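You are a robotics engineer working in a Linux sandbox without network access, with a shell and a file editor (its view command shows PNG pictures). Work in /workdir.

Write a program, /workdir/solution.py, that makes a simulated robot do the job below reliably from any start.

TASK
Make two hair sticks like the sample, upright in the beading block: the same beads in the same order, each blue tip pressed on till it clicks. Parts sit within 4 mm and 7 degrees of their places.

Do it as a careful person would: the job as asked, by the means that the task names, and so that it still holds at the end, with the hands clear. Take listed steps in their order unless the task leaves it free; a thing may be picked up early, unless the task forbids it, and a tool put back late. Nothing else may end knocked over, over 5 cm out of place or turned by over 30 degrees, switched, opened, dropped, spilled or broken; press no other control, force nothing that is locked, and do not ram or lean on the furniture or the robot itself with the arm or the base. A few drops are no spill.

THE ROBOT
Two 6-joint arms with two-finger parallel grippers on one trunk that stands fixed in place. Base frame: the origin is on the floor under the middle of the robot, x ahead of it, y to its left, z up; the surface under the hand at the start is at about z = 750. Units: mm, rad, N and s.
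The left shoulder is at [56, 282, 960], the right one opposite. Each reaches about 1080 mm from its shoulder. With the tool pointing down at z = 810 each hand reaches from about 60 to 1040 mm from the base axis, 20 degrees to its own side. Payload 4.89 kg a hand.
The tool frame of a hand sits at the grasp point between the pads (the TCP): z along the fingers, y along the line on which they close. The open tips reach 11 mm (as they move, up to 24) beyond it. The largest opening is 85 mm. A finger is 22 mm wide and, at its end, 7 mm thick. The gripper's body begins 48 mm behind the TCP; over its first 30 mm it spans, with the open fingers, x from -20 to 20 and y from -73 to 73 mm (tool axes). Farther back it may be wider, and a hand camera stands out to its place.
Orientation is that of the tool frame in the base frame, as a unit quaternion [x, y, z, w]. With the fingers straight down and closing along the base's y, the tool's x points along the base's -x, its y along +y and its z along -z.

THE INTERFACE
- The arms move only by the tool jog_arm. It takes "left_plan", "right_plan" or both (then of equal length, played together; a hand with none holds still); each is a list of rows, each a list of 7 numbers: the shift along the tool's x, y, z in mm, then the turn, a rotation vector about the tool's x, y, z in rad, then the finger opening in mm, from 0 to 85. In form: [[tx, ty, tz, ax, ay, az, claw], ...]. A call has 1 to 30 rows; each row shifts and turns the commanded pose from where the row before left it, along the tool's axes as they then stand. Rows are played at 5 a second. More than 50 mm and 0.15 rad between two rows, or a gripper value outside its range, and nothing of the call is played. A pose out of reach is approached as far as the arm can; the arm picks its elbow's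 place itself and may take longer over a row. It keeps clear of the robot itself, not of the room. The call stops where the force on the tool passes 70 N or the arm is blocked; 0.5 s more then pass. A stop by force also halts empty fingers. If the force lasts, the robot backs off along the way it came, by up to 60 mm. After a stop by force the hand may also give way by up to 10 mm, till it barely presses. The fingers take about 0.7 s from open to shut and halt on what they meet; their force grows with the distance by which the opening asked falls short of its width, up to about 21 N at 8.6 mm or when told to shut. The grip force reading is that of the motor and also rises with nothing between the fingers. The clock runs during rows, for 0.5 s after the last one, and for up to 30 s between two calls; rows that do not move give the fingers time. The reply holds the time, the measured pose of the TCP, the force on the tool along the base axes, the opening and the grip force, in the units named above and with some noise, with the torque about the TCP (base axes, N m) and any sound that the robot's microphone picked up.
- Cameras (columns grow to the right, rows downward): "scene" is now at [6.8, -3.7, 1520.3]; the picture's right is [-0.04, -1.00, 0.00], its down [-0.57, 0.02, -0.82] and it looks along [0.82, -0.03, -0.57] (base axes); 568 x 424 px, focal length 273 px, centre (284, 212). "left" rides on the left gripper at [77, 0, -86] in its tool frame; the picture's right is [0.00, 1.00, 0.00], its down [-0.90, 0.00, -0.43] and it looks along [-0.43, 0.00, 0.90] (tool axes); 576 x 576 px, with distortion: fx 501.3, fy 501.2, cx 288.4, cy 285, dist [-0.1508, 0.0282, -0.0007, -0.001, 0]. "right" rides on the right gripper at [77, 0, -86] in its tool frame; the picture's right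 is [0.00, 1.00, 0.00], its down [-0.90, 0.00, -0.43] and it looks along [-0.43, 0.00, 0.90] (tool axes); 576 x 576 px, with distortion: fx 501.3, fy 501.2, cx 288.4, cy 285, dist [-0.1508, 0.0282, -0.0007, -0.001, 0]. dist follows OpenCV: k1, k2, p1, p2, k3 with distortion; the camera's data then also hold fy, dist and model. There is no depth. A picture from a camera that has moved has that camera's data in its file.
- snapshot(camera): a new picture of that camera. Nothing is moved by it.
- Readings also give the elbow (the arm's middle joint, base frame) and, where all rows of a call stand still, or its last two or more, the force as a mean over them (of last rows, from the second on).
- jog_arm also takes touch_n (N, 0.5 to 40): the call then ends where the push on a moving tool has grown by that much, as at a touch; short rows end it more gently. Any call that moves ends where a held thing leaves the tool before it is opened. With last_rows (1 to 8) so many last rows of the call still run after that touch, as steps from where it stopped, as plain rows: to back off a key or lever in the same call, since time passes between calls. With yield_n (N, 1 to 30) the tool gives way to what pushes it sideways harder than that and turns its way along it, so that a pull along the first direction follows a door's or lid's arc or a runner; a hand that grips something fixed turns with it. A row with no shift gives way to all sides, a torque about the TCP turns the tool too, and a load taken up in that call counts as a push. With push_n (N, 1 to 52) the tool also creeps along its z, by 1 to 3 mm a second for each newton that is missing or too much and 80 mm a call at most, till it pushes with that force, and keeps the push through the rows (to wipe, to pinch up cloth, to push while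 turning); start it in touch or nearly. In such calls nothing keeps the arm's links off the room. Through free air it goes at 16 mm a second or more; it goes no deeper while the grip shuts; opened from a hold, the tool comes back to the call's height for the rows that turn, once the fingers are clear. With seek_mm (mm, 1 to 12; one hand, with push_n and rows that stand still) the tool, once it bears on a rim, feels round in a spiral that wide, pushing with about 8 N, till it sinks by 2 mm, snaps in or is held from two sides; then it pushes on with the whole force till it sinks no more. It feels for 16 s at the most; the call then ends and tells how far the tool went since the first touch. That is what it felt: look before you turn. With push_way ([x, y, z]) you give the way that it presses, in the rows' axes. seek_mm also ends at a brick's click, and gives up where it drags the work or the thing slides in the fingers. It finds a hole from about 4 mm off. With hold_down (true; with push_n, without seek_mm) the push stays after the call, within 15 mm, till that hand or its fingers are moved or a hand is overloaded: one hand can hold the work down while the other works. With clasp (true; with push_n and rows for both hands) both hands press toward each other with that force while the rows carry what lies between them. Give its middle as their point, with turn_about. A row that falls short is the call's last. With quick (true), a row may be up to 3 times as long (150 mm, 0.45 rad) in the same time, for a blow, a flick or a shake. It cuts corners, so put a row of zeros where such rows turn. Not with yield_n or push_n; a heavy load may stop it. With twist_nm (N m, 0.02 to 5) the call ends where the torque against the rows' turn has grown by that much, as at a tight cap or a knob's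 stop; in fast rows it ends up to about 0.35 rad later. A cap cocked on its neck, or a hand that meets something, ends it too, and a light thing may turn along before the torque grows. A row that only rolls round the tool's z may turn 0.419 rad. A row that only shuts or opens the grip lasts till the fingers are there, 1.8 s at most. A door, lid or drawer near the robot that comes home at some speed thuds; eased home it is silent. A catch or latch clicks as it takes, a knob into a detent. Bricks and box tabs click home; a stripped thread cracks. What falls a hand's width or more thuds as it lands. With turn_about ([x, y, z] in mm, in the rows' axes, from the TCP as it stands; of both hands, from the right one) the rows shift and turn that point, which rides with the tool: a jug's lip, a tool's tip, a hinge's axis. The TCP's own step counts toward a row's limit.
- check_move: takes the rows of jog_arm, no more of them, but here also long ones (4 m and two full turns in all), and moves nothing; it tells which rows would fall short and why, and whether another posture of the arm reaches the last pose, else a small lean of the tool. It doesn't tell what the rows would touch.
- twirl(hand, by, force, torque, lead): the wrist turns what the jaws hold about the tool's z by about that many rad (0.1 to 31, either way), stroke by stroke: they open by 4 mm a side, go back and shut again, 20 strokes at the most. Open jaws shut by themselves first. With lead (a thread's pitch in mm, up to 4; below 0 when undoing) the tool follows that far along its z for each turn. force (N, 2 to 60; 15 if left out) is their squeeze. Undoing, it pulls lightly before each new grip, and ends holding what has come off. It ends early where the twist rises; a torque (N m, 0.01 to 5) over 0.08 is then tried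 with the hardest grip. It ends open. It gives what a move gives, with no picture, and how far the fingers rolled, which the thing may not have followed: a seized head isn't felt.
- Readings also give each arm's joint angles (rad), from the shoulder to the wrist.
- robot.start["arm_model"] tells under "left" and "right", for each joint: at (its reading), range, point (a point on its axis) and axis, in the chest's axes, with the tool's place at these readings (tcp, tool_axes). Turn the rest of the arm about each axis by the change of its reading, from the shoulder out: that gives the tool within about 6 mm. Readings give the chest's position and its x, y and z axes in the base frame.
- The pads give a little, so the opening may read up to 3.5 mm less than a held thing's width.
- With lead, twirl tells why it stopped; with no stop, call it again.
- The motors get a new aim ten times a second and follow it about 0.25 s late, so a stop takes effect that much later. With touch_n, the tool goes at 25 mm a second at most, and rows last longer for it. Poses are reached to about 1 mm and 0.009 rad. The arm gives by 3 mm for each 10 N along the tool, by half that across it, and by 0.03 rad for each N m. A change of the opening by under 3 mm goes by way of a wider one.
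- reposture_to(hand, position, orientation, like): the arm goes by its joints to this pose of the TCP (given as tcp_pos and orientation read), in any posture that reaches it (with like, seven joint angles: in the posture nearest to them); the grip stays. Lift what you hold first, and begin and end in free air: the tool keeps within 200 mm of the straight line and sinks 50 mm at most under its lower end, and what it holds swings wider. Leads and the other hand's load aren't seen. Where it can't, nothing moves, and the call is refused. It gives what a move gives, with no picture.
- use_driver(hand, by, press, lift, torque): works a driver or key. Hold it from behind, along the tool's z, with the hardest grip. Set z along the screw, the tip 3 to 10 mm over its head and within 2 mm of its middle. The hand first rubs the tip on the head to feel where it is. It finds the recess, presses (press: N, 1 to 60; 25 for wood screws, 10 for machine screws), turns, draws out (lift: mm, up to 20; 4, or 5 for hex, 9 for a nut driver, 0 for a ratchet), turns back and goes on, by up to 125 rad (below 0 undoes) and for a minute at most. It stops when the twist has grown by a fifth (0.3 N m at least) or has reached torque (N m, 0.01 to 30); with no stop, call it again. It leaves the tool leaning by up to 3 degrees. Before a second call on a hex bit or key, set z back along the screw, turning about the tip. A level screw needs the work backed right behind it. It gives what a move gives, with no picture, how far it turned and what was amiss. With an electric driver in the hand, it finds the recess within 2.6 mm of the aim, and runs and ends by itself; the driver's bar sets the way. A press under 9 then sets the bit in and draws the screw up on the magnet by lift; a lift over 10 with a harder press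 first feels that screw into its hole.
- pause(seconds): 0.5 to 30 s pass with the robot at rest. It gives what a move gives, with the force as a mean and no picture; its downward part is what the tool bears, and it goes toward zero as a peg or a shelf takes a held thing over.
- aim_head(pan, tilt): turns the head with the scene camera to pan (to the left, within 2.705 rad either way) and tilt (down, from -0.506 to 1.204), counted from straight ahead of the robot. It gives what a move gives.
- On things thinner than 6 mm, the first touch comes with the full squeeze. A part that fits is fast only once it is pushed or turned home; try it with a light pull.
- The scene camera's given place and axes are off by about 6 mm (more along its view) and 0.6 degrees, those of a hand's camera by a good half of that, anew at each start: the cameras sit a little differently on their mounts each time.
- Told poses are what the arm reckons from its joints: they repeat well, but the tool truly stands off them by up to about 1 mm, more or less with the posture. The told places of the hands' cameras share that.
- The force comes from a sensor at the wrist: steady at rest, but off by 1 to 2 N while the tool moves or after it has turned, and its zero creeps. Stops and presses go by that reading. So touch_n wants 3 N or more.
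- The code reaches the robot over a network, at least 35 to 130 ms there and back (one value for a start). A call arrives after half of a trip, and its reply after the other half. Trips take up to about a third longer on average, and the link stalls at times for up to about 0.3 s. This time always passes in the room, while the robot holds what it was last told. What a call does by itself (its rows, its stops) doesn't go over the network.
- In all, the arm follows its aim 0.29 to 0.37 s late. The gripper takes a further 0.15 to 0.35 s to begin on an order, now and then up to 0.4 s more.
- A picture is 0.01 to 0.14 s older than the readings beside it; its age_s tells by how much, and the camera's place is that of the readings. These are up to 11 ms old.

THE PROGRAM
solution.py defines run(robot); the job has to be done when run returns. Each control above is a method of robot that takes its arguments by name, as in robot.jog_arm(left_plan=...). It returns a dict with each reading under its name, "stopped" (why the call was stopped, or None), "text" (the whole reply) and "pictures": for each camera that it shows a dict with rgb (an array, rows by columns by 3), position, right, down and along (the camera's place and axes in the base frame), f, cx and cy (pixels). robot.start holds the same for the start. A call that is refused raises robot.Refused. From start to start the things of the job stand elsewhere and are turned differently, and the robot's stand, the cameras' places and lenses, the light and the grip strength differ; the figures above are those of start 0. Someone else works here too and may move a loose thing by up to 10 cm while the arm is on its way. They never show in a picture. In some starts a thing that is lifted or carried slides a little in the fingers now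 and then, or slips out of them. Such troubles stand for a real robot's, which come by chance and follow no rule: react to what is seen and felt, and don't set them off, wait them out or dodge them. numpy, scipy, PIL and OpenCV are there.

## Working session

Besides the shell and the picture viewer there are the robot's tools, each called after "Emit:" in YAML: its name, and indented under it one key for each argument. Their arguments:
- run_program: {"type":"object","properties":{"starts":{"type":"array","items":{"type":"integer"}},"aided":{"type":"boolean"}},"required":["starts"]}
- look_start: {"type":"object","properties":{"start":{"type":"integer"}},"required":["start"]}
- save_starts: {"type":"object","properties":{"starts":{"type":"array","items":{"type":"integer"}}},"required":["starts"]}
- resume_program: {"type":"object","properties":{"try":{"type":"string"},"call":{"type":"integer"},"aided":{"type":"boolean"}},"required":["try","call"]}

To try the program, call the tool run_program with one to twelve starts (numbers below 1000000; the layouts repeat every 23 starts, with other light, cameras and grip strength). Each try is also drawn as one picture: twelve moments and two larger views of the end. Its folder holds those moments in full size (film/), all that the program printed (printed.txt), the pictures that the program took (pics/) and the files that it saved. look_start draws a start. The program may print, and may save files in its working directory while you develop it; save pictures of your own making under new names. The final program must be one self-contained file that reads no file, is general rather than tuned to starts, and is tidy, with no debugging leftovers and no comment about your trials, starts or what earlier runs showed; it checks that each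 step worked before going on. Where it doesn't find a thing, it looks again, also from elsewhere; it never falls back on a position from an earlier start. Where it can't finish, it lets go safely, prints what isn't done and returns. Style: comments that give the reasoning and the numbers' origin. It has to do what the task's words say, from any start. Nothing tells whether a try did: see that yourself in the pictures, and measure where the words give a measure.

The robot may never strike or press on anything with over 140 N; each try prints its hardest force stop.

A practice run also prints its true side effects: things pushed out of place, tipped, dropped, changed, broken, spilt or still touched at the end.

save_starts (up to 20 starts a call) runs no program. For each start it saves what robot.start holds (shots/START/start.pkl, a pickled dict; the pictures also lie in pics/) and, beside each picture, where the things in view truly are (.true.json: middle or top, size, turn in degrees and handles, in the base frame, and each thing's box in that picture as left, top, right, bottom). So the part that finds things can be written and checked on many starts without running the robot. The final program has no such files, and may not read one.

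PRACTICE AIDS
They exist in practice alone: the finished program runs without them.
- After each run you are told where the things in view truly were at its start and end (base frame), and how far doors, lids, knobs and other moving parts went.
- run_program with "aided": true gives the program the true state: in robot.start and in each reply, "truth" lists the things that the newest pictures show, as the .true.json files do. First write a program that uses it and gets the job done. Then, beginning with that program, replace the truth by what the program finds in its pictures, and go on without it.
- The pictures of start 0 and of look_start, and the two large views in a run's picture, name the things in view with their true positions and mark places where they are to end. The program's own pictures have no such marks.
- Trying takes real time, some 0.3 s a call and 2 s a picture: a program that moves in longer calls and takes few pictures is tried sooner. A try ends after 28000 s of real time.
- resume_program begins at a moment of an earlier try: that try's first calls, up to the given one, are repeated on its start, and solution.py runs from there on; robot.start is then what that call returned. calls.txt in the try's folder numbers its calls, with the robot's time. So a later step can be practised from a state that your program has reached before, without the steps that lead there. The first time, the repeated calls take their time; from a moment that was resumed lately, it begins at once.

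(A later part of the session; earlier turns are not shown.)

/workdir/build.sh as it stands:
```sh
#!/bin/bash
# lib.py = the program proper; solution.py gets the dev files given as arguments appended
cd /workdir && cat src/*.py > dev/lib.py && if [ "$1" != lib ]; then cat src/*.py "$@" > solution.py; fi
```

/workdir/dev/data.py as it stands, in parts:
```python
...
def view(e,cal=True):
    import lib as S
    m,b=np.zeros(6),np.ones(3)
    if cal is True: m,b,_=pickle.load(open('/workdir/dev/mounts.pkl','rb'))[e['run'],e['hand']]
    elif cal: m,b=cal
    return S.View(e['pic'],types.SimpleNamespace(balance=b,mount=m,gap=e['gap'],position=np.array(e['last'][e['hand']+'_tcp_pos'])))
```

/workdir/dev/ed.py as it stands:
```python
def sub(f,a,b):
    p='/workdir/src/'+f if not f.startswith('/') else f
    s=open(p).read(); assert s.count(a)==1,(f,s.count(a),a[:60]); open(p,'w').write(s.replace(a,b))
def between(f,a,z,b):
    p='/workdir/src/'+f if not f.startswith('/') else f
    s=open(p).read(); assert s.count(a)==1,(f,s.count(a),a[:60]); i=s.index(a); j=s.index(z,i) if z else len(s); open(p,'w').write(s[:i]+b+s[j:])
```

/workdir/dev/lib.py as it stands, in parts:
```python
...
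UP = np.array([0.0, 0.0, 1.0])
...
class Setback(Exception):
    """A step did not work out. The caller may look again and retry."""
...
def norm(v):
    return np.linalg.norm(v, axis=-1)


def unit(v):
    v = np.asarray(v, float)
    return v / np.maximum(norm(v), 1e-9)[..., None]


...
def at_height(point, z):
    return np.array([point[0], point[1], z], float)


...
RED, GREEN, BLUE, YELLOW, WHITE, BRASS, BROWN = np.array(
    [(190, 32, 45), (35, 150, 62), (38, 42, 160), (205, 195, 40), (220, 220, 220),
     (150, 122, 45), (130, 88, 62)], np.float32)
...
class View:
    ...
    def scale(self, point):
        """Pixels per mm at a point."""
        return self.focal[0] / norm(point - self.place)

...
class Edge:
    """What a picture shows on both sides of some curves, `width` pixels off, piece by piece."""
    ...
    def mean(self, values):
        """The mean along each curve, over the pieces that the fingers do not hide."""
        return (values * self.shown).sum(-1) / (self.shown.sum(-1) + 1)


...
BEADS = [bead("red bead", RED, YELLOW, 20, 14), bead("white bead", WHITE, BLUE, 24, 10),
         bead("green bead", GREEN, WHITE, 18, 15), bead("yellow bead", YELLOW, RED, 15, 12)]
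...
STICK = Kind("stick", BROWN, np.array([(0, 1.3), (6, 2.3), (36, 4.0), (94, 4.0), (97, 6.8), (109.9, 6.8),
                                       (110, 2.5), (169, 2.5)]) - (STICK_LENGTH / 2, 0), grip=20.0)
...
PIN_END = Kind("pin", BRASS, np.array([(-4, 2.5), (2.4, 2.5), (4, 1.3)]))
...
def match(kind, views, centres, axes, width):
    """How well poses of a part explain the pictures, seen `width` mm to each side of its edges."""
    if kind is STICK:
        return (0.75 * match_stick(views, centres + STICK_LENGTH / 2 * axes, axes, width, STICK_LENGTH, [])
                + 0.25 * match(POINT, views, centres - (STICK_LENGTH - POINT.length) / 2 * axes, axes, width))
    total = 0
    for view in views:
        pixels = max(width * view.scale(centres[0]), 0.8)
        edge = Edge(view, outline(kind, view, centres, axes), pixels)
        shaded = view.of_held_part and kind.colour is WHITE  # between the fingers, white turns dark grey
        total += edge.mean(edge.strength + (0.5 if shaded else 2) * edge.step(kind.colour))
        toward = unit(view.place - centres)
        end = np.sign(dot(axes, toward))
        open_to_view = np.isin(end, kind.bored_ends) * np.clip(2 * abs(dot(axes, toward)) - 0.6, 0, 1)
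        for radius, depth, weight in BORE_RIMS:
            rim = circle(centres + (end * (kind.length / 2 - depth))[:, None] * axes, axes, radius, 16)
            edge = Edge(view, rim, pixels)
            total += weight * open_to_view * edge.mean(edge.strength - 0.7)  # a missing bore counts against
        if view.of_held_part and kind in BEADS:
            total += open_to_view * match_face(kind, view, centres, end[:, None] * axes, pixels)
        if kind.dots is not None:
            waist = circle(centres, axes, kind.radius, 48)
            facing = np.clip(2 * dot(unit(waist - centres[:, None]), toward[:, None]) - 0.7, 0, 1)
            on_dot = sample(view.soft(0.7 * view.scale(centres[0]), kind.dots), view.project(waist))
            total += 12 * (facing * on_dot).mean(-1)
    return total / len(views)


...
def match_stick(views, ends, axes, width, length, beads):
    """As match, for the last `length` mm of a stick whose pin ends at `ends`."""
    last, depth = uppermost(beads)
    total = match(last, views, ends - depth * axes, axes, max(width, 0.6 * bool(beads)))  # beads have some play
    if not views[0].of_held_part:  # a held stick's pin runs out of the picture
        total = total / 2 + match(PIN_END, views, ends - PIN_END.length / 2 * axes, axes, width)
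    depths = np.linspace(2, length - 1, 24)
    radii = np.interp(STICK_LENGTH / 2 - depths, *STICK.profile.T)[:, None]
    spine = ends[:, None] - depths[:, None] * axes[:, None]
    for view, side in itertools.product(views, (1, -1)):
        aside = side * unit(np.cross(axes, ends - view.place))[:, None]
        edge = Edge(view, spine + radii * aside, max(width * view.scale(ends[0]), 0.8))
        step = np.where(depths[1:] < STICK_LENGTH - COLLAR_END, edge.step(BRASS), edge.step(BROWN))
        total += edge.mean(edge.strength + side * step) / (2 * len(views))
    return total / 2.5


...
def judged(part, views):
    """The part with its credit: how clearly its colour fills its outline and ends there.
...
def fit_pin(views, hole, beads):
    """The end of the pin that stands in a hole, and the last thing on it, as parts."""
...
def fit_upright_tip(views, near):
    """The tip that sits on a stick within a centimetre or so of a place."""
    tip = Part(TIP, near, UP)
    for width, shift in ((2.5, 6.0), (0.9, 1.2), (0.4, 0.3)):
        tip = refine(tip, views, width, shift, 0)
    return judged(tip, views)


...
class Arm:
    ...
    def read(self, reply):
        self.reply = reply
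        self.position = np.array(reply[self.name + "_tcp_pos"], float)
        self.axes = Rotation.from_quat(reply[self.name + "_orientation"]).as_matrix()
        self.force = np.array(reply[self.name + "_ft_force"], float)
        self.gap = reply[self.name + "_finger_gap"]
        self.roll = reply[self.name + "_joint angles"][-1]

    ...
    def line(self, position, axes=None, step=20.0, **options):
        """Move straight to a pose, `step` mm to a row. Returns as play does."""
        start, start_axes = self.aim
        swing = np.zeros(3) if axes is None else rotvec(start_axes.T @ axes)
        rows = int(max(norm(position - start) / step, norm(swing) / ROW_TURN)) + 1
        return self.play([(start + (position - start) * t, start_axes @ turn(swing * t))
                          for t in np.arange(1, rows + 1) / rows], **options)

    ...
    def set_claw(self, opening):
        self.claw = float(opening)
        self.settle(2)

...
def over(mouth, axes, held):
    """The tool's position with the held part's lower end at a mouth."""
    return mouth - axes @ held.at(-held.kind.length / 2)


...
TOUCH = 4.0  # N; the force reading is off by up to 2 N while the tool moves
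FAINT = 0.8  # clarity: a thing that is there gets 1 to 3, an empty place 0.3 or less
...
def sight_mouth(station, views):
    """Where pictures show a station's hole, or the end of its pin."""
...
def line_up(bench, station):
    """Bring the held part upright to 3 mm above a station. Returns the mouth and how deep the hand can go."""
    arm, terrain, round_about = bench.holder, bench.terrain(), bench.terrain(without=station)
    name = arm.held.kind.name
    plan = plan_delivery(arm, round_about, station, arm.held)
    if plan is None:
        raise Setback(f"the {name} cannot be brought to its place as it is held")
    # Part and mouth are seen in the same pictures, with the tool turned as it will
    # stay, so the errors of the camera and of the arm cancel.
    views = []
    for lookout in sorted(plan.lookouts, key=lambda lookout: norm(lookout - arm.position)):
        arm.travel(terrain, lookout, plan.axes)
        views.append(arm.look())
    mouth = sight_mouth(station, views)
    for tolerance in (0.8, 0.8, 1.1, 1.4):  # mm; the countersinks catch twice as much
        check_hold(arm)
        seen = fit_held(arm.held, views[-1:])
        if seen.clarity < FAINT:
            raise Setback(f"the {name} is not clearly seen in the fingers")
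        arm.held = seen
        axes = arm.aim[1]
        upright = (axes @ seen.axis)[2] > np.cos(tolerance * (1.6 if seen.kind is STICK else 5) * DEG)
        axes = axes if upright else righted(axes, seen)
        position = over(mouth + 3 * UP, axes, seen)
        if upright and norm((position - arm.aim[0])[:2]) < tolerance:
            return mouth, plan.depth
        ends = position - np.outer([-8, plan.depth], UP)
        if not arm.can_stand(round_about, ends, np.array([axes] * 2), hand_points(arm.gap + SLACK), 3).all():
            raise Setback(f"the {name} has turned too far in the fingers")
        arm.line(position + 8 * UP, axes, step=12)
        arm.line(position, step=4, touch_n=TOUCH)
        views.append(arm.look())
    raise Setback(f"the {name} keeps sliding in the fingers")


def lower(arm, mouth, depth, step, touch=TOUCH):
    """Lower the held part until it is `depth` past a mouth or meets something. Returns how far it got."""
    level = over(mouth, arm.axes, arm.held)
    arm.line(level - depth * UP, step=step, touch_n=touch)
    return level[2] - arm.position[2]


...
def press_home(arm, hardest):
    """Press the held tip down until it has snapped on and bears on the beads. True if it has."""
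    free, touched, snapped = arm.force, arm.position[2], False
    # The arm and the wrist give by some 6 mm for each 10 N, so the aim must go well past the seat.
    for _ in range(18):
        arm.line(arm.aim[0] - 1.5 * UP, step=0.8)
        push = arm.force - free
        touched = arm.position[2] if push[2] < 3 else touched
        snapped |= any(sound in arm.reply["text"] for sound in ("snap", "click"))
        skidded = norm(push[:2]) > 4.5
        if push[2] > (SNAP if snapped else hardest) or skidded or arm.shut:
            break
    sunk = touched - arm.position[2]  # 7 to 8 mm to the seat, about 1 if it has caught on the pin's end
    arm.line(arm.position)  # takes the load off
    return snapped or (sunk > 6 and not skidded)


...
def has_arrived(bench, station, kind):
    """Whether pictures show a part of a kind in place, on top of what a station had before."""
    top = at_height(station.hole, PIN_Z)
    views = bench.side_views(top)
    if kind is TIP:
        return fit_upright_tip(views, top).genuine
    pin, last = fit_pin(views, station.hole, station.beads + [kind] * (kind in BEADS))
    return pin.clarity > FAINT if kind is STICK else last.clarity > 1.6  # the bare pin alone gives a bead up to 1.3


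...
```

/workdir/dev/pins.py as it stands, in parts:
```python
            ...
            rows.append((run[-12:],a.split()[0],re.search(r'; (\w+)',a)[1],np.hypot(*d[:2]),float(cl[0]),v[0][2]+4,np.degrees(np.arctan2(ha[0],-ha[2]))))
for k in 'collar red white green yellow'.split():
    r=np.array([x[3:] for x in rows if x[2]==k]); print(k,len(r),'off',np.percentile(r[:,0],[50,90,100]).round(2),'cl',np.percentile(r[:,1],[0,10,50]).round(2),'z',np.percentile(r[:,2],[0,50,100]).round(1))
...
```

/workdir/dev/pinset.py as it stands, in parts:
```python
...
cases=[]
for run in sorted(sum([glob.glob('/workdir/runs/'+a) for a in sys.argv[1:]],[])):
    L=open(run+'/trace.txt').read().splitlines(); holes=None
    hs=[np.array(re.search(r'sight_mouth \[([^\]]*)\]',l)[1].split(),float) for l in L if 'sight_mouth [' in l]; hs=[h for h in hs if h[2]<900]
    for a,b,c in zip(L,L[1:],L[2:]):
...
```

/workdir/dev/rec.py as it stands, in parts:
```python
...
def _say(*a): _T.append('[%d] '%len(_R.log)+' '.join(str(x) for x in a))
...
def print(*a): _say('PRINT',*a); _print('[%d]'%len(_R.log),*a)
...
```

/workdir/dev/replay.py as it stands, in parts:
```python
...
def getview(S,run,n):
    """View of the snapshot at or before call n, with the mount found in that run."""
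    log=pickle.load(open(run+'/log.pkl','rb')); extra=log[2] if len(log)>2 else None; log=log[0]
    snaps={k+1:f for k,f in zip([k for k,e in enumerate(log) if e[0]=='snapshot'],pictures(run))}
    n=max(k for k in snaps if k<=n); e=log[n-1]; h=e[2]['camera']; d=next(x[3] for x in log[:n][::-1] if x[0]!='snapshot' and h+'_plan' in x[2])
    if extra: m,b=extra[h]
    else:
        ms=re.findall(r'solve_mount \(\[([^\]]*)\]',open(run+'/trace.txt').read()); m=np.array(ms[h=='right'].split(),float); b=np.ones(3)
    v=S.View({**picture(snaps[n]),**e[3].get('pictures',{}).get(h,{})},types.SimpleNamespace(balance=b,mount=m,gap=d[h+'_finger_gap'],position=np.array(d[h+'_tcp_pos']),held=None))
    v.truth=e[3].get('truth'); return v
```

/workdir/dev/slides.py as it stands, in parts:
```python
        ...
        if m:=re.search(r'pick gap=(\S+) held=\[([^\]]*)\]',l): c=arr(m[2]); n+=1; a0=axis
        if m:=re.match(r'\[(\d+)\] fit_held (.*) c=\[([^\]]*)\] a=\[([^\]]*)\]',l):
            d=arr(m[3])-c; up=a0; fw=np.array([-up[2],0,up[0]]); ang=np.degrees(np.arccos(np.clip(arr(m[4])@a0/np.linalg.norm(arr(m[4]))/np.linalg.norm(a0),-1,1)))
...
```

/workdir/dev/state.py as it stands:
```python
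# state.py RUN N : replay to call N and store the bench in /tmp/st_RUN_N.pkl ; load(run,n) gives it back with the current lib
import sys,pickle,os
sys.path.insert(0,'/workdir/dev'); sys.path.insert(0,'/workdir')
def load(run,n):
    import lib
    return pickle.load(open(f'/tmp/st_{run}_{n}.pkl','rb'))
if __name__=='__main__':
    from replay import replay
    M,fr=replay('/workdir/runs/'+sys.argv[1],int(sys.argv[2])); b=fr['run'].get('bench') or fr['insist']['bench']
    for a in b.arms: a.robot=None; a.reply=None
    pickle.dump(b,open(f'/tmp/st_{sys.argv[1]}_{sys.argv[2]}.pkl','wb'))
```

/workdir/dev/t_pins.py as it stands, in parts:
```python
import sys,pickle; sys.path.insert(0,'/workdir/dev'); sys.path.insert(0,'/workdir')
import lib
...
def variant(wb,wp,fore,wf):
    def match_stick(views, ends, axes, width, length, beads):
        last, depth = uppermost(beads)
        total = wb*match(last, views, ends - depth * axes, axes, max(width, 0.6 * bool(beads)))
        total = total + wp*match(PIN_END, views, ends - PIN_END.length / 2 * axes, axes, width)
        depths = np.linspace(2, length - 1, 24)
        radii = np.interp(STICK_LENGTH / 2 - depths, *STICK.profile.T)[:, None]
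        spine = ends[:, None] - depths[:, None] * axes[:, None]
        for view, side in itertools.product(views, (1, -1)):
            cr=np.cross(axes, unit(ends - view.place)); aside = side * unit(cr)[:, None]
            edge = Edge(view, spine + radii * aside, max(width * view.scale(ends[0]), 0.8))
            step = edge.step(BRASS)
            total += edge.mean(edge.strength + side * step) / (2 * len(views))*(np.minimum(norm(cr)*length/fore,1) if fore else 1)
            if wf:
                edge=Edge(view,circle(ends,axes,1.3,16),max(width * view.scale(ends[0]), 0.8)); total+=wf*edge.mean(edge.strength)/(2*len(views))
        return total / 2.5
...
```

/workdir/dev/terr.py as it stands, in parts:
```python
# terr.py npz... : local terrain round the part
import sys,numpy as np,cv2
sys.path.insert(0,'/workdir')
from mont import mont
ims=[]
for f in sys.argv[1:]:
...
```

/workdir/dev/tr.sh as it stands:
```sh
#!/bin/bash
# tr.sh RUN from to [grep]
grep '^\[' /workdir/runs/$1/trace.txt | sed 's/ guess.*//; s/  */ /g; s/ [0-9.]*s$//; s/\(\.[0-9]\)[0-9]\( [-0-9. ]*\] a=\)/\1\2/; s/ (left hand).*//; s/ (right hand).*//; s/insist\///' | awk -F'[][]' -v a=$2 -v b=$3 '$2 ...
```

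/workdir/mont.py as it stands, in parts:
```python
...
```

View /tmp/m.png

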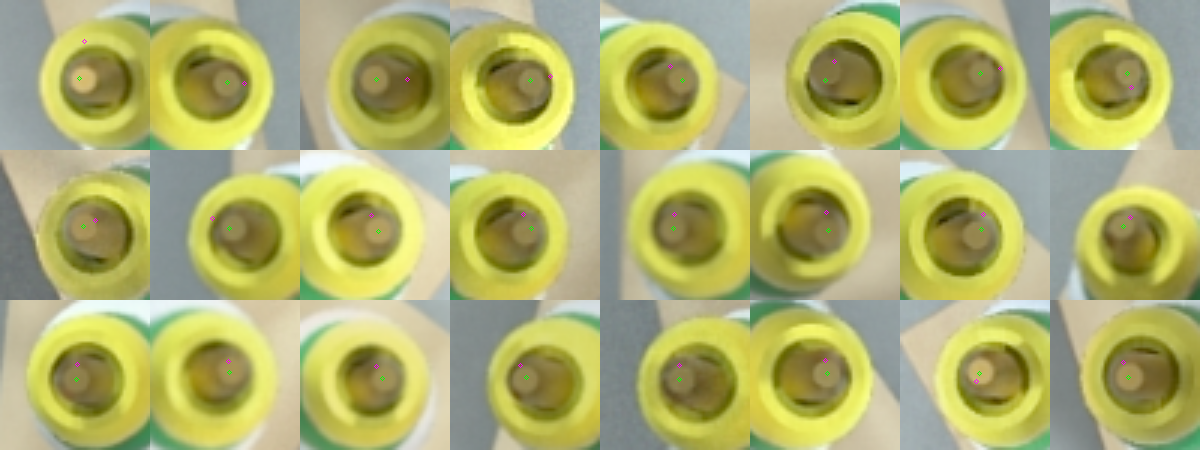

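```bash
cd /workdir; cp dev/lib.py /tmp/oldlib.py; cat > /tmp/e.py <<'E'
from ed import *
sub('e_parts.py','''        total = total / 2 + match(PIN_END, views, ends - PIN_END.length / 2 * axes, axes, width)
''','''        weight = 1 if beads else 0.5  # a bright bead says more than the dark collar
        total = weight * total + match(PIN_END, views, ends - PIN_END.length / 2 * axes, axes, width)
''')
sub('e_parts.py','''        aside = side * unit(np.cross(axes, ends - view.place))[:, None]
        edge = Edge(view, spine + radii * aside, max(width * view.scale(ends[0]), 0.8))
''','''        aside = np.cross(axes, unit(ends - view.place))
        edge = Edge(view, spine + side * radii * unit(aside)[:, None], max(width * view.scale(ends[0]), 0.8))
''')
sub('e_parts.py','''        total += edge.mean(edge.strength + side * step) / (2 * len(views))
''','''        weight = np.minimum(norm(aside) * length / 10, 1)  # seen from its end, a short pin hardly has sides
        total += weight * edge.mean(edge.strength + side * step) / (2 * len(views))
''')
sub('j_job.py','''    """Bring the held part upright to 3 mm above a station. Returns the mouth and how deep the hand can go."""''',
'''    """Bring the held part upright to just above a station. Returns the mouth and how deep the hand can go."""''')
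sub('j_job.py','''    mouth = sight_mouth(station, views)
''','''    mouth = sight_mouth(station, views)
    hover = 3 if station.built else 9  # any lower, a stick's point would be lost against the dark hole
''')
sub('j_job.py','''        position = over(mouth + 3 * UP, axes, seen)
''','''        position = over(mouth, axes, seen)
''')
sub('j_job.py','''        ends = position - np.outer([-8, plan.depth], UP)
''','''        ends = position + np.outer([12, 3 - plan.depth], UP)
''')
sub('j_job.py','''        arm.line(position + 8 * UP, axes, step=12)
        arm.line(position, step=4, touch_n=TOUCH)
''','''        arm.line(ends[0], axes, step=12)
        arm.line(position + hover * UP, step=4, touch_n=TOUCH)
''')
sub('j_job.py','''    free, touched, snapped = arm.force, arm.position[2], False
''','''    free, snapped = arm.force, False
    start = touched = arm.position[2]
''')
sub('j_job.py','''        skidded = norm(push[:2]) > 4.5
''','''        skidded = norm(push[:2]) > 4.5 or start - arm.position[2] > 15  # twice the way to the seat
''')
E
cd dev; PYTHONPATH=. python3 /tmp/e.py; cd ..; ./build.sh lib; cat > dev/t_arrived.py <<'E'
import sys; sys.path.insert(0,'/workdir/dev'); sys.path.insert(0,'/workdir'); sys.path.insert(0,'/tmp')
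from replay import *
import importlib; S=importlib.import_module(sys.argv[1]); out={}
for run in sorted(sum([glob.glob('/workdir/runs/'+a) for a in sys.argv[2:]],[])):
    L=open(run+'/trace.txt').read().splitlines()
    hs=[np.array(re.search(r'sight_mouth \[([^\]]*)\]',l)[1].split(),float) for l in L if 'sight_mouth [' in l]; hs=[h for h in hs if h[2]<900]
    for a,b in zip(L,L[1:]):
        if 'fit_pin' in a and 'has_arrived True' in b:
            n=int(a.split()[0][1:-1]); m=np.array(re.search(r'c=\[([^\]]*)\]',a)[1].split(),float); k='collar red white green yellow'.split().index(re.search(r'; (\w+)',a)[1])
            vs=[getview(S,run,n-d) for d in (0,2,4)]; h=min(hs,key=lambda h:np.hypot(*(h-m)[:2]))
            if k: out.setdefault((k,'there'),[]).append(S.fit_pin(vs,h,S.BEADS[:k])[1].clarity)
            if k<4: out.setdefault((k+1,'absent'),[]).append(S.fit_pin(vs,h,S.BEADS[:k+1])[1].clarity)
for k in sorted(out): print(k,len(out[k]),np.percentile(out[k],[0,50,100]).round(2))
E
python3 dev/t_arrived.py oldlib '018_*' > /tmp/o1 & python3 dev/t_arrived.py lib '018_*'; wait; cat /tmp/o1; python3 dev/t_pins.py lib; cat > /tmp/a.py <<'E'
import glob,pickle,numpy as np
o=[]
for run in sorted(glob.glob('/workdir/runs/01[5678]_*')):
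    log=pickle.load(open(run+'/log.pkl','rb'))[0]; z0=None
    for n,(name,tag,k,d) in enumerate(log):
        if 'press_home' in tag:
            h='left' if 'left_plan' in k else 'right'
            if z0 is None: z0=log[n-1][3][h+'_tcp_pos'][2]
            if 'snap' in d['text']: o.append((z0-d[h+'_tcp_pos'][2],log[n-1][3][h+'_ft_force'][2]))
        else: z0=None
print(np.sort(np.array(o),0)[[0,1,len(o)//2,-3,-2,-1]].round(1).T)
E
python3 /tmp/a.py
```

```text
(1, 'absent') 24 [0.71 0.9  1.27]
(1, 'there') 24 [2.17 2.53 2.81]
(2, 'absent') 24 [0.16 0.36 0.5 ]
(2, 'there') 24 [2.31 2.69 3.06]
(3, 'absent') 24 [1.68 2.96 3.86]
(3, 'there') 24 [2.48 3.17 3.62]
(4, 'absent') 24 [0.33 0.62 0.98]
(4, 'there') 24 [2.39 2.72 3.02]
(1, 'absent') 24 [0.7  0.9  1.27]
(1, 'there') 24 [2.17 2.54 2.81]
(2, 'absent') 24 [0.16 0.35 0.48]
(2, 'there') 24 [2.29 2.69 3.06]
(3, 'absent') 24 [1.62 2.14 3.86]
(3, 'there') 24 [2.47 3.17 3.62]
(4, 'absent') 24 [0.33 0.58 0.98]
(4, 'there') 24 [2.39 2.72 3.03]
lib
   60 [ 1.89 -0.12 -0.07  0.59  0.04 -0.03  0.39] [0.12 0.56 0.6  0.83 0.18 0.11 0.46] max 0.57 2.11 1.53
   24 [ 2.12 -0.23  0.05  0.05 -0.03  0.05  0.03] [0.16 0.36 0.5  0.59 0.24 0.2  0.33] max 0.52 1.13 1.73
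[[ 5.5  6.2  9.  12.4 12.5 12.7]
 [ 6.4  7.4  8.8 10.  10.  10.5]]
```

```bash
cd /workdir; sed -i 's/append(S.fit_pin(vs,h,S.BEADS\[:k\])\[1\].clarity)/append(f(S.fit_pin(vs,h,S.BEADS[:k])[1],vs))/; s/append(S.fit_pin(vs,h,S.BEADS\[:k+1\])\[1\].clarity)/append(f(S.fit_pin(vs,h,S.BEADS[:k+1])[1],vs))/; s/^for run in sorted/def f(p,vs): p=S.judged(p,vs); return p.credit,p.promise,p.centre[2]\nfor run in sorted/; s/np.percentile(out\[k\],\[0,50,100\]).round(2)/np.percentile(out[k],[0,50,100],axis=0).round(2).T.tolist()/' dev/t_arrived.py; python3 dev/t_arrived.py lib '01[56]_*' > /tmp/o1 & python3 dev/t_arrived.py lib '01[78]_*'; wait; cat /tmp/o1
```

```text
(1, 'absent') 43 [[-0.07, -0.01, 0.0], [0.0, 0.0, 0.0], [881.64, 883.16, 884.55]]
(1, 'there') 43 [[0.22, 0.3, 0.48], [0.36, 0.56, 1.01], [881.87, 882.89, 883.98]]
(2, 'absent') 43 [[-0.8, -0.49, -0.01], [0.0, 0.0, 0.0], [891.84, 895.39, 897.09]]
(2, 'there') 42 [[0.09, 0.37, 0.74], [0.08, 0.27, 0.71], [894.27, 895.29, 896.03]]
(3, 'absent') 42 [[-0.0, -0.0, 0.0], [0.0, 0.0, 0.0], [896.03, 900.63, 906.54]]
(3, 'there') 41 [[0.24, 0.48, 0.63], [0.54, 1.17, 1.67], [906.31, 907.29, 908.26]]
(4, 'absent') 41 [[-0.05, -0.01, 0.0], [-0.0, 0.0, 0.0], [919.33, 921.29, 922.44]]
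(4, 'there') 41 [[0.65, 0.73, 0.85], [0.96, 1.27, 1.51], [919.2, 921.05, 921.96]]
(1, 'absent') 44 [[-0.07, -0.01, 0.0], [0.0, 0.0, 0.0], [881.68, 882.76, 884.31]]
(1, 'there') 42 [[0.2, 0.31, 0.4], [0.35, 0.58, 0.88], [882.07, 882.77, 884.16]]
(2, 'absent') 42 [[-0.82, -0.45, 0.0], [0.0, -0.0, 0.0], [891.9, 895.27, 896.41]]
(2, 'there') 42 [[-0.19, 0.31, 0.73], [0.0, 0.26, 0.59], [894.1, 895.29, 895.96]]
(3, 'absent') 42 [[-0.0, -0.0, 0.0], [0.0, 0.0, 0.0], [896.49, 900.18, 906.73]]
(3, 'there') 42 [[0.26, 0.48, 0.59], [0.51, 1.16, 1.69], [906.36, 907.31, 908.18]]
(4, 'absent') 42 [[-0.07, -0.01, 0.0], [-0.0, -0.0, 0.0], [919.23, 921.15, 922.53]]
(4, 'there') 41 [[0.66, 0.75, 0.84], [1.03, 1.25, 1.55], [920.17, 920.88, 921.83]]
```

```bash
cd /workdir; cat > /tmp/e.py <<'E'
from ed import *
sub('j_job.py','''    return pin.clarity > FAINT if kind is STICK else last.clarity > 1.6  # the bare pin alone gives a bead up to 1.3
''','''    if kind is STICK:
        return pin.clarity > FAINT
    # The bare pin gives a missing bead a clarity of up to 1.3, and the bead beneath can pass for its dots.
    # So its colour must show too, unless that is white, which the grey board shares.
    return last.clarity > 1.6 and (kind.colour is WHITE or judged(last, views).credit > 0.1)
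''')
E
cd dev; PYTHONPATH=. python3 /tmp/e.py; cd ..; ./build.sh lib; cat > dev/t_arrived2.py <<'E'
import sys; sys.path.insert(0,'/workdir/dev'); sys.path.insert(0,'/workdir')
from replay import *
import lib as S; out={}
for run in sorted(sum([glob.glob('/workdir/runs/'+a) for a in sys.argv[1:]],[])):
    L=open(run+'/trace.txt').read().splitlines(); first=True
    hs=[np.array(re.search(r'sight_mouth \[([^\]]*)\]',l)[1].split(),float) for l in L if 'sight_mouth [' in l]; hs=[h for h in hs if h[2]<900]
    for a,b in zip(L,L[1:]):
        if 'fit_pin' in a and 'has_arrived True' in b:
            n=int(a.split()[0][1:-1]); m=np.array(re.search(r'c=\[([^\]]*)\]',a)[1].split(),float); k='collar red white green yellow'.split().index(re.search(r'; (\w+)',a)[1])
            if k not in (0,4): continue
            vs=[getview(S,run,n-d) for d in (0,2,4)]; h=min(hs,key=lambda h:np.hypot(*(h-m)[:2]))
            if k==0:
                out.setdefault('stick there',[]).append(S.fit_pin(vs,h,[])[0].clarity)
                for d in ([(0,80,0)] if first else [])+[(0,30,0),(0,-30,0)]: out.setdefault('stick absent',[]).append(S.fit_pin(vs,h+d,[])[0].clarity)
                first=False
            else: out.setdefault('tip absent',[]).append(S.fit_upright_tip(vs,S.at_height(h,S.PIN_Z)).promise)
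for k in sorted(out): print(k,len(out[k]),np.percentile(out[k],[0,5,50,95,100]).round(2))
E
python3 dev/t_arrived2.py '01[56]_*' > /tmp/o1 & python3 dev/t_arrived2.py '01[78]_*'; wait; cat /tmp/o1; cat dev/drop.py
```

```text
stick absent 108 [0.06 0.09 0.17 0.25 0.29]
stick there 43 [1.21 1.37 1.55 1.81 1.84]
tip absent 41 [0. 0. 0. 0. 0.]
stick absent 110 [0.06 0.1  0.17 0.27 0.31]
stick there 44 [1.28 1.38 1.55 1.82 1.88]
tip absent 41 [0. 0. 0. 0. 0.]


# ---- development stress test: opens the fingers during some carries (not part of the final program)
_play=Arm.play; _state={'armed':False,'dice':None,'left':3}
_pk=pick
def pick(bench,part,station):
    r=_pk(bench,part,station)
    if _state['dice'] is None: _state['dice']=np.random.default_rng(int(abs(part.centre[0])*1000))
    _state['armed']=_state['left']>0 and _state['dice'].random()<0.25
    return r
def _play2(s,poses,**o):
    if _state['armed'] and s.held and len(poses)>5 and not o:
        _state['armed']=False; _state['left']-=1; k=int(_state['dice'].integers(1,min(len(poses),26)))
        rows=[]; p,a=s.aim
        for i,(q,b) in enumerate(poses[:k+3]):
            rows.append([float(v) for v in (*(a.T@(q-p)),*rotvec(a.T@b),0 if i<k else s.gap+14)]); p,a=q,b
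        s.read(s.robot.jog_arm(**{s.name+'_plan':rows})); s.aim=p,a
        _say('INJECTED DROP',s.held.kind.name,s.position)
        _play(s,[s.aim]*3)
        return 'dropped on purpose'
    return _play(s,poses,**o)
Arm.play=_play2
```

```bash
cd /workdir; cat > dev/drop2.py <<'E'


# ---- development stress test: unsnapped tips, and losses right above a station (not part of the final program)
_s2={'n':0,'tips':0}
def _lose(arm):
    arm.set_claw(arm.gap+12); arm.line(arm.aim[0]+25*UP); arm.set_claw(0); _say('INJECTED LOSS',arm.held.kind.name,arm.position,arm.gap)
    raise Setback('lost on purpose')
_po=press_on
def press_on(arm,mouth,setbacks):
    _s2['tips']+=1
    if _s2['tips']==1: lower(arm,mouth,6,1.0,3.0); _say('INJECTED WEAK PRESS'); return True
    if _s2['tips']==2: _lose(arm)
    return _po(arm,mouth,setbacks)
_si=slide_in
def slide_in(arm,mouth,depth):
    _s2['n']+=1
    if _s2['n'] in (4,9):
        if _s2['n']==9: arm.line(arm.aim[0]+8*UP+(-9,0,0))
        _lose(arm)
    return _si(arm,mouth,depth)
E
./build.sh dev/rec.py dev/drop2.py
```

```text
(no output)
```

Emit:
run_program:
  starts: [127,128,129,145]
  aided: true

```text
start 127: the program ran to its end; ended at 1127 s after 597 calls; force stops 0; side effects: none; picture: runs/019_start127/film.png
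truly, at the start (base frame, mm): hair stick middle [695.0, 150.0, 774.0], turned 0.0 degrees; barrel bead middle [802.0, 343.0, 765.0], turned 106.0 degrees; disc bead middle [751.0, 365.0, 763.0], turned -109.0 degrees; round bead middle [731.0, 27.0, 765.0], turned -78.0 degrees; small bead middle [907.0, 128.0, 764.0], turned 2.0 degrees; hair stick middle [742.0, 150.0, 774.0], turned 0.0 degrees; barrel bead middle [857.0, 30.0, 765.0], turned -67.0 degrees; disc bead middle [737.0, -47.0, 763.0], turned -141.0 degrees; small bead middle [699.0, -29.0, 764.0], turned 78.0 degrees; pointed tip middle [622.0, 190.0, 757.0], turned -123.0 degrees; pointed tip middle [677.0, -73.0, 767.0], turned -145.0 degrees; flat paint brush middle [705.0, 485.0, 754.0], turned -98.0 degrees; small project board middle [790.0, 150.0, 762.0], turned -90.0 degrees; resin brush middle [738.0, 485.0, 753.0], turned -94.0 degrees; beading block middle [825.0, 150.0, 784.0], turned -90.0 degrees; wooden liner brush middle [715.0, -195.0, 753.0], turned 103.0 degrees
truly, at the end (base frame, mm): hair stick middle [826.0, 190.0, 850.0], turned -42.0 degrees; barrel bead middle [826.0, 190.0, 883.0], turned 98.0 degrees; disc bead middle [827.0, 191.0, 895.0], turned -64.0 degrees; round bead middle [824.0, 107.0, 907.0], turned -73.0 degrees; small bead middle [824.0, 107.0, 921.0], turned 17.0 degrees; hair stick middle [825.0, 108.0, 850.0], turned -68.0 degrees; barrel bead middle [824.0, 108.0, 883.0], turned -39.0 degrees; disc bead middle [825.0, 107.0, 895.0], turned -135.0 degrees; round bead middle [827.0, 191.0, 907.0], turned -151.0 degrees; small bead middle [827.0, 191.0, 921.0], turned 98.0 degrees; pointed tip middle [828.0, 191.0, 936.0], turned -120.0 degrees; pointed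 tip middle [824.0, 107.0, 936.0], turned -89.0 degrees; polishing cloth middle [571.0, -505.0, 768.0], its own corners [[503.0, -430.0, 755.0], [485.0, -513.0, 756.0], [652.0, -527.0, 751.0], [612.0, -407.0, 751.0]], 24% lying open; painted t-shirt middle [553.0, 689.0, 782.0], its own corners (two of the hem, then the upper outer ends) [[474.0, 685.0, 751.0], [546.0, 693.0, 751.0], [602.0, 591.0, 751.0], [498.0, 766.0, 751.0]], the middle of its top edge [637.0, 667.0, 755.0], 20% lying open; flat paint brush middle [705.0, 485.0, 754.0], turned -98.0 degrees; resin brush middle [738.0, 485.0, 753.0], turned -94.0 degrees
[85] The sample, from the collar up: red bead, white bead, green bead, yellow bead
[212] Trying again: lost on purpose.
[346] Trying again: its tip stood higher than the sample's.
[444] Trying again: lost on purpose.
[550] Trying again: lost on purpose.
[589] Trying again: its tip stood higher than the sample's.
[597] Both hair sticks stand finished in the block.
[597] calls 597 cpu 164 09:43 10:27

start 128: the program ran to its end; ended at 1209 s after 648 calls; force stops 0; side effects: none; picture: runs/019_start128/film.png
truly, at the start (base frame, mm): hair stick middle [745.0, -50.0, 774.0], turned 0.0 degrees; barrel bead middle [866.0, 127.0, 765.0], turned 110.0 degrees; disc bead middle [797.0, 82.0, 763.0], turned 33.0 degrees; round bead middle [780.0, 176.0, 765.0], turned 59.0 degrees; small bead middle [821.0, -111.0, 764.0], turned 158.0 degrees; hair stick middle [792.0, -50.0, 774.0], turned 0.0 degrees; barrel bead middle [865.0, 69.0, 765.0], turned -138.0 degrees; disc bead middle [757.0, -338.0, 759.0], turned -58.0 degrees; round bead middle [927.0, -230.0, 765.0], turned -107.0 degrees; small bead middle [894.0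, -275.0, 764.0], turned -60.0 degrees; pointed tip middle [868.0, -168.0, 767.0], turned 3.0 degrees; pointed tip middle [904.0, -160.0, 767.0], turned 8.0 degrees; wooden liner brush middle [765.0, -395.0, 753.0], turned 103.0 degrees; flat paint brush middle [755.0, 285.0, 754.0], turned -98.0 degrees; resin brush middle [788.0, 285.0, 753.0], turned -94.0 degrees; blue paint jar lid middle [875.0, -325.0, 785.0], turned -80.0 degrees
truly, at the end (base frame, mm): hair stick middle [876.0, -11.0, 850.0], turned -32.0 degrees; barrel bead middle [877.0, -90.0, 883.0], turned 107.0 degrees; disc bead middle [878.0, -11.0, 895.0], turned 12.0 degrees; round bead middle [878.0, -11.0, 907.0], turned -123.0 degrees; small bead middle [878.0, -12.0, 921.0], turned 120.0 degrees; hair stick middle [876.0, -90.0, 850.0], turned -48.0 degrees; barrel bead middle [878.0, -11.0, 883.0], turned -146.0 degrees; disc bead middle [878.0, -90.0, 895.0], turned -25.0 degrees; round bead middle [878.0, -90.0, 907.0], turned -95.0 degrees; small bead middle [878.0, -90.0, 921.0], turned -48.0 degrees; pointed tip middle [878.0, -11.0, 936.0], turned -35.0 degrees; painted t-shirt middle [603.0, 489.0, 782.0], its own corners (two of the hem, then the upper outer ends) [[524.0, 485.0, 751.0], [596.0, 493.0, 751.0], [652.0, 391.0, 751.0], [548.0, 566.0, 751.0]], the middle of its top edge [687.0, 467.0, 755.0], 20% lying open
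truly, parts that move: banding wheel turns from 0 (shut) to 360 (open) degrees: -0 at the start, -0 to -0 on the way, -0 at the end; curing lamp button slides from 0 (shut) to 2 (open) mm: -0 at the start, -0 to -0 on the way, -0 at the end
[110] The sample, from the collar up: red bead, white bead, green bead, yellow bead
[237] Trying again: lost on purpose.
[371] Trying again: its tip stood higher than the sample's.
[470] Trying again: lost on purpose.
[599] Trying again: lost on purpose.
[640] Trying again: its tip stood higher than the sample's.
[648] Both hair sticks stand finished in the block.
[648] calls 648 cpu 185 09:43 10:31

start 129: the program ran to its end; ended at 1330 s after 709 calls; force stops 0; side effects: none; picture: runs/019_start129/film.png
truly, at the start (base frame, mm): hair stick middle [745.0, 101.0, 774.0], turned 0.0 degrees; barrel bead middle [874.0, 278.0, 765.0], turned 122.0 degrees; disc bead middle [778.0, 374.0, 758.0], turned 88.0 degrees; round bead middle [950.0, 174.0, 765.0], turned -8.0 degrees; small bead middle [934.0, 35.0, 764.0], turned -19.0 degrees; hair stick middle [792.0, 101.0, 774.0], turned 0.0 degrees; barrel bead middle [827.0, -21.0, 765.0], turned -84.0 degrees; disc bead middle [726.0, 301.0, 763.0], turned 104.0 degrees; round bead middle [766.0, -91.0, 765.0], turned 55.0 degrees; small bead middle [884.0, -46.0, 764.0], turned 135.0 degrees; pointed tip middle [812.0, 365.0, 757.0], turned -92.0 degrees; pointed tip middle [942.0, -27.0, 767.0], turned 32.0 degrees; flat paint brush middle [755.0, 435.0, 754.0], turned -98.0 degrees; resin brush middle [788.0, 435.0, 753.0], turned -94.0 degrees; mixing dish middle [890.0, 400.0, 763.0], turned -60.0 degrees; sample middle [932.0, 250.0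, 852.0], turned -90.0 degrees
truly, at the end (base frame, mm): hair stick middle [875.0, 142.0, 850.0], turned -39.0 degrees; barrel bead middle [874.0, 143.0, 883.0], turned 115.0 degrees; disc bead middle [876.0, 58.0, 895.0], turned 160.0 degrees; round bead middle [876.0, 57.0, 907.0], turned 17.0 degrees; small bead middle [875.0, 144.0, 921.0], turned 175.0 degrees; hair stick middle [875.0, 59.0, 850.0], turned -20.0 degrees; barrel bead middle [876.0, 58.0, 883.0], turned -99.0 degrees; disc bead middle [875.0, 143.0, 895.0], turned 163.0 degrees; round bead middle [875.0, 144.0, 907.0], turned -62.0 degrees; small bead middle [876.0, 57.0, 921.0], turned 133.0 degrees; pointed tip middle [885.0, 109.0, 817.0], turned 45.0 degrees; polishing cloth middle [621.0, -555.0, 768.0], its own corners [[553.0, -480.0, 755.0], [535.0, -563.0, 756.0], [703.0, -576.0, 751.0], [662.0, -457.0, 751.0]], 24% lying open; painted t-shirt middle [603.0, 639.0, 782.0], its own corners (two of the hem, then the upper outer ends) [[524.0, 635.0, 751.0], [596.0, 643.0, 751.0], [652.0, 541.0, 751.0], [548.0, 716.0, 751.0]], the middle of its top edge [687.0, 617.0, 755.0], 20% lying open; flat paint brush middle [755.0, 435.0, 754.0], turned -98.0 degrees
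truly, parts that move: banding wheel turns from 0 (shut) to 360 (open) degrees: -0 at the start, -0 to -0 on the way, -0 at the end
[86] The sample, from the collar up: red bead, white bead, green bead, yellow bead
[124] Trying again: the left arm did not arrive: stopped in row 17 (left hand): the held thing left the tool; the commanded pose is now the measured one.
[259] Trying again: lost on purpose.
[395] Trying again: its tip stood higher than the sample's.
[493] Trying again: lost on purpose.
[514] Trying again: there is no room to grip the green bead at [826. 138. 767.].
[520] Trying again: there is no room to grip the green bead at [826. 138. 767.].
[644] Trying again: lost on purpose.
[689] Trying again: its tip stood higher than the sample's.
[696] Trying again: no blue tip is seen near [875. 139. 937.].
[702] Trying again: no blue tip is seen near [875. 139. 937.].
[709] Not done: the left hair stick: no blue tip is seen near [875. 139. 937.].
[709] calls 709 cpu 203 09:43 10:34

start 145: the program ran to its end; ended at 940 s after 509 calls; force stops 0; side effects: none; picture: runs/019_start145/film.png
truly, at the start (base frame, mm): hair stick middle [795.0, 151.0, 774.0], turned 0.0 degrees; barrel bead middle [932.0, 365.0, 765.0], turned 25.0 degrees; disc bead middle [759.0, 81.0, 760.0], turned -17.0 degrees; round bead middle [860.0, 14.0, 765.0], turned -170.0 degrees; small bead middle [767.0, 430.0, 756.0], turned -147.0 degrees; hair stick middle [842.0, 151.0, 774.0], turned 0.0 degrees; barrel bead middle [942.0, 11.0, 765.0], turned 103.0 degrees; disc bead middle [865.0, -28.0, 763.0], turned 84.0 degrees; round bead middle [983.0, 66.0, 765.0], turned -81.0 degrees; small bead middle [870.0, -147.0, 756.0], turned -50.0 degrees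; pointed tip middle [744.0, 33.0, 757.0], turned -58.0 degrees; pointed tip middle [833.0, -102.0, 757.0], turned 155.0 degrees; wooden liner brush middle [815.0, -195.0, 753.0], turned 103.0 degrees
truly, at the end (base frame, mm): hair stick middle [924.0, 189.0, 850.0], turned 34.0 degrees; barrel bead middle [923.0, 189.0, 883.0], turned 54.0 degrees; disc bead middle [924.0, 189.0, 895.0], turned 88.0 degrees; round bead middle [927.0, 109.0, 907.0], turned -170.0 degrees; hair stick middle [926.0, 109.0, 850.0], turned -70.0 degrees; barrel bead middle [927.0, 109.0, 883.0], turned 114.0 degrees; disc bead middle [927.0, 109.0, 895.0], turned 103.0 degrees; round bead middle [1003.0, 88.0, 765.0], turned -93.0 degrees; small bead middle [927.0, 109.0, 921.0], turned 20.0 degrees; polishing cloth middle [671.0, -505.0, 768.0], its own corners [[603.0, -430.0, 755.0], [585.0, -513.0, 756.0], [753.0, -526.0, 751.0], [712.0, -407.0, 751.0]], 24% lying open
[86] The sample, from the collar up: red bead, white bead, green bead, yellow bead
[213] Trying again: lost on purpose.
[350] Trying again: its tip stood higher than the sample's.
[441] Trying again: the fingers closed to 0.0 mm, which is not the green bead.
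[460] Trying again: there is no room to grip the green bead at [1003.   87.  766.].
[466] Trying again: there is no room to grip the green bead at [1003.   87.  766.].
[472] Trying again: there is no room to grip the green bead at [1003.   87.  766.].
[478] Trying again: there is no room to grip the green bead at [1003.   87.  766.].
[484] Trying again: there is no room to grip the green bead at [1003.   87.  766.].
[490] Trying again: there is no room to grip the green bead at [1003.   87.  766.].
[496] Trying again: there is no room to grip the green bead at [1003.   87.  766.].
[502] Trying again: there is no room to grip the green bead at [1003.   87.  766.].
[509] Not done: the left hair stick: there is no room to grip the green bead at [1003.   87.  766.].
[509] calls 509 cpu 171 09:43 10:16
```

```bash
cd /workdir; python3 dev/show.py 019_start145 436 441 | cut -c1-110; W=130 dev/tr.sh 019_start129 644 690 | sed 's/ERR.*//'; python3 dev/show.py 019_start129 666 688 | cut -c1-100 | awk 'NR%2'; (python3 dev/state.py 019_start145 460 | tail -1); python3 dev/terr.py runs/019_start145/plan460.npz; cat dev/tmap.py; cat > dev/moves.py <<'E'
import glob,pickle,numpy as np,re,sys
for run in sorted(sum([glob.glob('/workdir/runs/'+a) for a in sys.argv[1:]],[])):
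    try: log=pickle.load(open(run+'/log.pkl','rb'))[0]; L=open(run+'/trace.txt').read().splitlines()
    except Exception: continue
    for l in L:
        m=re.match(r'\[(\d+)\] examine (\w+ ?\w*) c=\[([^\]]*)\]',l)
        if m: last=m
        if 'no longer where' in l or 'fingers closed to' in l:
            n=int(l.split()[0][1:-1]); c=np.array(last[3].split(),float); N={'red bead':'barrel bead','white bead':'disc bead','green bead':'round bead','yellow bead':'small bead','blue tip':'pointed tip','stick':'hair stick'}[last[2]]; ps=[]
            for e in log[n:n+300]:
                t=e[3].get('truth') or []; t=t.get('things') if isinstance(t,dict) else t
                if e[0]=='snapshot': ps+=[np.array(y['centre'])-c for y in t if y['name']==N and np.linalg.norm(y['centre']-c)<115]
            if ps: print(run[-12:],n,last[2],c.round(),ps[0].round(),'late'*('closed' in l))
E
python3 dev/moves.py '01[2-9]_*'
```

```text
436 snap right
437 818 take_hold/line r 8 [979.9, 54.5, 791.6] F [0.1, 0.6, 0.0] gap 26.3  
438 819 take_hold/line r 5 [980.3, 54.4, 787.3] F [-0.3, -0.5, 0.4] gap 26.3  
439 821 set_claw/settle r 2 [980.2, 54.3, 786.9] F [-0.2, -1.1, 0.0] gap 0.0  
440 823 set_claw/settle r 2 [980.2, 54.3, 786.9] F [-0.1, -0.5, 0.1] gap 26.0  
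441 824 take_hold/line r 2 [984.7, 50.8, 822.2] F [-0.3, -0.7, -0.1] gap 26.0  
[644] INJECTED LOSS blue tip [878.5 156. 978.5] 0.0
[644] PRINT Trying again: lost on purpose.
[658] fit_upright_tip blue tip c=[881.3 138.4 942.79] a=[0. 0. 1.] cl=2.26 cr=0.73 
[658] has_arrived True
[664] fit_upright_tip blue tip c=[881.1 138.05 942.94] a=[0. 0. 1.] cl=2.34 cr=0.83 
[664] read_stick (blue tip c=[881.1 138.05 942.94] a=[0. 0. 1.] cl=2.34 cr=0.83 
[664] plan_grasp left p=[880.38 141.32 961.03] z=[ 0.11 -0.43 -0.9 ] y=[-0.97 -0.24 0. ] open=25.91794871794872 final=True held=[-
[667] refind blue tip c=[879.9 137.99 942.94] a=[0. 0. 1.] cl=2.56 cr=0.93 
[670] pick gap=13.2 held=[-4.93 0. 17.02]
[687] press_home False
[688] HEARD make_sticks/inspect/press_again/let_go/set_claw/settle/play ['heard: thud']
[689] PRINT Trying again: its tip stood higher than the sample's.
666 1268 take_hold/travel l 26 [880.4, 141.7, 996.9] F [-0.9, -0.7, 0.4] gap 26.0  
668 1271 take_hold/line l 8 [879.2, 141.7, 965.8] F [0.0, 0.4, -0.4] gap 26.0  
670 1274 set_claw/settle l 2 [879.5, 141.1, 960.4] F [-0.5, 0.2, 0.4] gap 13.2  
672 1277 press_home/line l 2 [879.4, 141.0, 958.9] F [-0.8, -0.2, 2.9] gap 13.2  
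674 1279 press_home/line l 2 [879.1, 141.4, 958.5] F [-1.1, -0.4, 8.4] gap 13.2  
676 1281 press_home/line l 2 [879.0, 140.4, 952.2] F [0.2, -0.4, 1.5] gap 13.2  
678 1284 press_home/line l 2 [879.7, 140.0, 951.2] F [0.2, -0.6, 5.8] gap 13.2  
680 1286 press_home/line l 2 [879.5, 139.8, 950.8] F [-0.1, -1.0, 9.3] gap 13.2  
682 1288 press_home/line l 2 [879.7, 139.9, 950.4] F [0.4, -1.4, 13.8] gap 13.2  
684 1291 press_home/line l 2 [880.0, 139.7, 949.1] F [0.6, -1.8, 17.3] gap 13.2  
686 1293 press_home/line l 2 [879.9, 138.4, 944.9] F [0.7, -3.3, 12.7] gap 13.2  
688 1296 set_claw/settle l 2 [880.1, 137.2, 944.3] F [0.2, 0.5, 0.5] gap 25.2  ['heard: thud']
[460] calls 460 cpu 131 10:37 10:39
runs/019_start145/plan460.npz green bead [1003.    87.2  765.5] [0. 0. 1.] max within 12 758.0
import sys,numpy as np,cv2
sys.path.insert(0,'/workdir')
from mont import mont
def tmap(h,c,R=110,z=2,gain=3,pts=None):
    i,j=int(c[0]-200),int(c[1]+800)
    w=h[i-R:i+R,j-R:j+R][::-1,::-1]
    im=cv2.applyColorMap(np.clip((w-748)*gain,0,255).astype(np.uint8),cv2.COLORMAP_TURBO); im=cv2.resize(im,None,fx=z,fy=z,interpolation=0)
    cv2.circle(im,(z*R,z*R),z*9,(255,255,255))
    for p in ([] if pts is None else pts): cv2.circle(im,(int(z*(R-(p[1]-c[1]))),int(z*(R-(p[0]-c[0])))),1,(255,255,255))
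    return im
/014_start10 123 stick [745.  50. 772.] [-0. -0.  2.] 
/014_start20 356 white bead [749. 129. 763.] [ 72. -49.   0.] 
s/014_start9 295 red bead [766. 241. 765.] [15. 62.  0.] 
/015_start11 223 white bead [ 959. -237.  755.] [60. -5.  0.] 
s/015_start4 214 white bead [725. 445. 755.] [-36.  72.   0.] 
s/015_start5 120 blue tip [932.  -2. 768.] [-0. -0. -0.] 
s/015_start5 130 blue tip [932.  -2. 768.] [-0. -0. -0.] 
s/015_start5 140 blue tip [932.  -2. 768.] [-0. -0. -0.] 
s/015_start5 150 blue tip [932.  -1. 768.] [-0. -1. -0.] 
s/015_start5 160 blue tip [932.  -2. 768.] [-0. -0. -0.] 
s/015_start5 170 blue tip [932.  -2. 768.] [-0. -0. -0.] 
/016_start15 205 white bead [ 677. -136.  763.] [76. -5.  0.] 
s/016_start5 430 white bead [ 798. -179.  763.] [96.  6.  0.] 
017_start101 505 white bead [706. 284. 763.] [  2. -52.   0.] 
017_start101 651 blue tip [654. 261. 759.] [-0. -0. -2.] 
/017_start94 392 blue tip [652. 118. 757.] [ 4. -4. -0.] late
/017_start95 129 yellow bead [960. -20. 764.] [-30. -53.   0.] 
019_start145 441 green bead [983.  66. 766.] [20. 22. -0.] late
```

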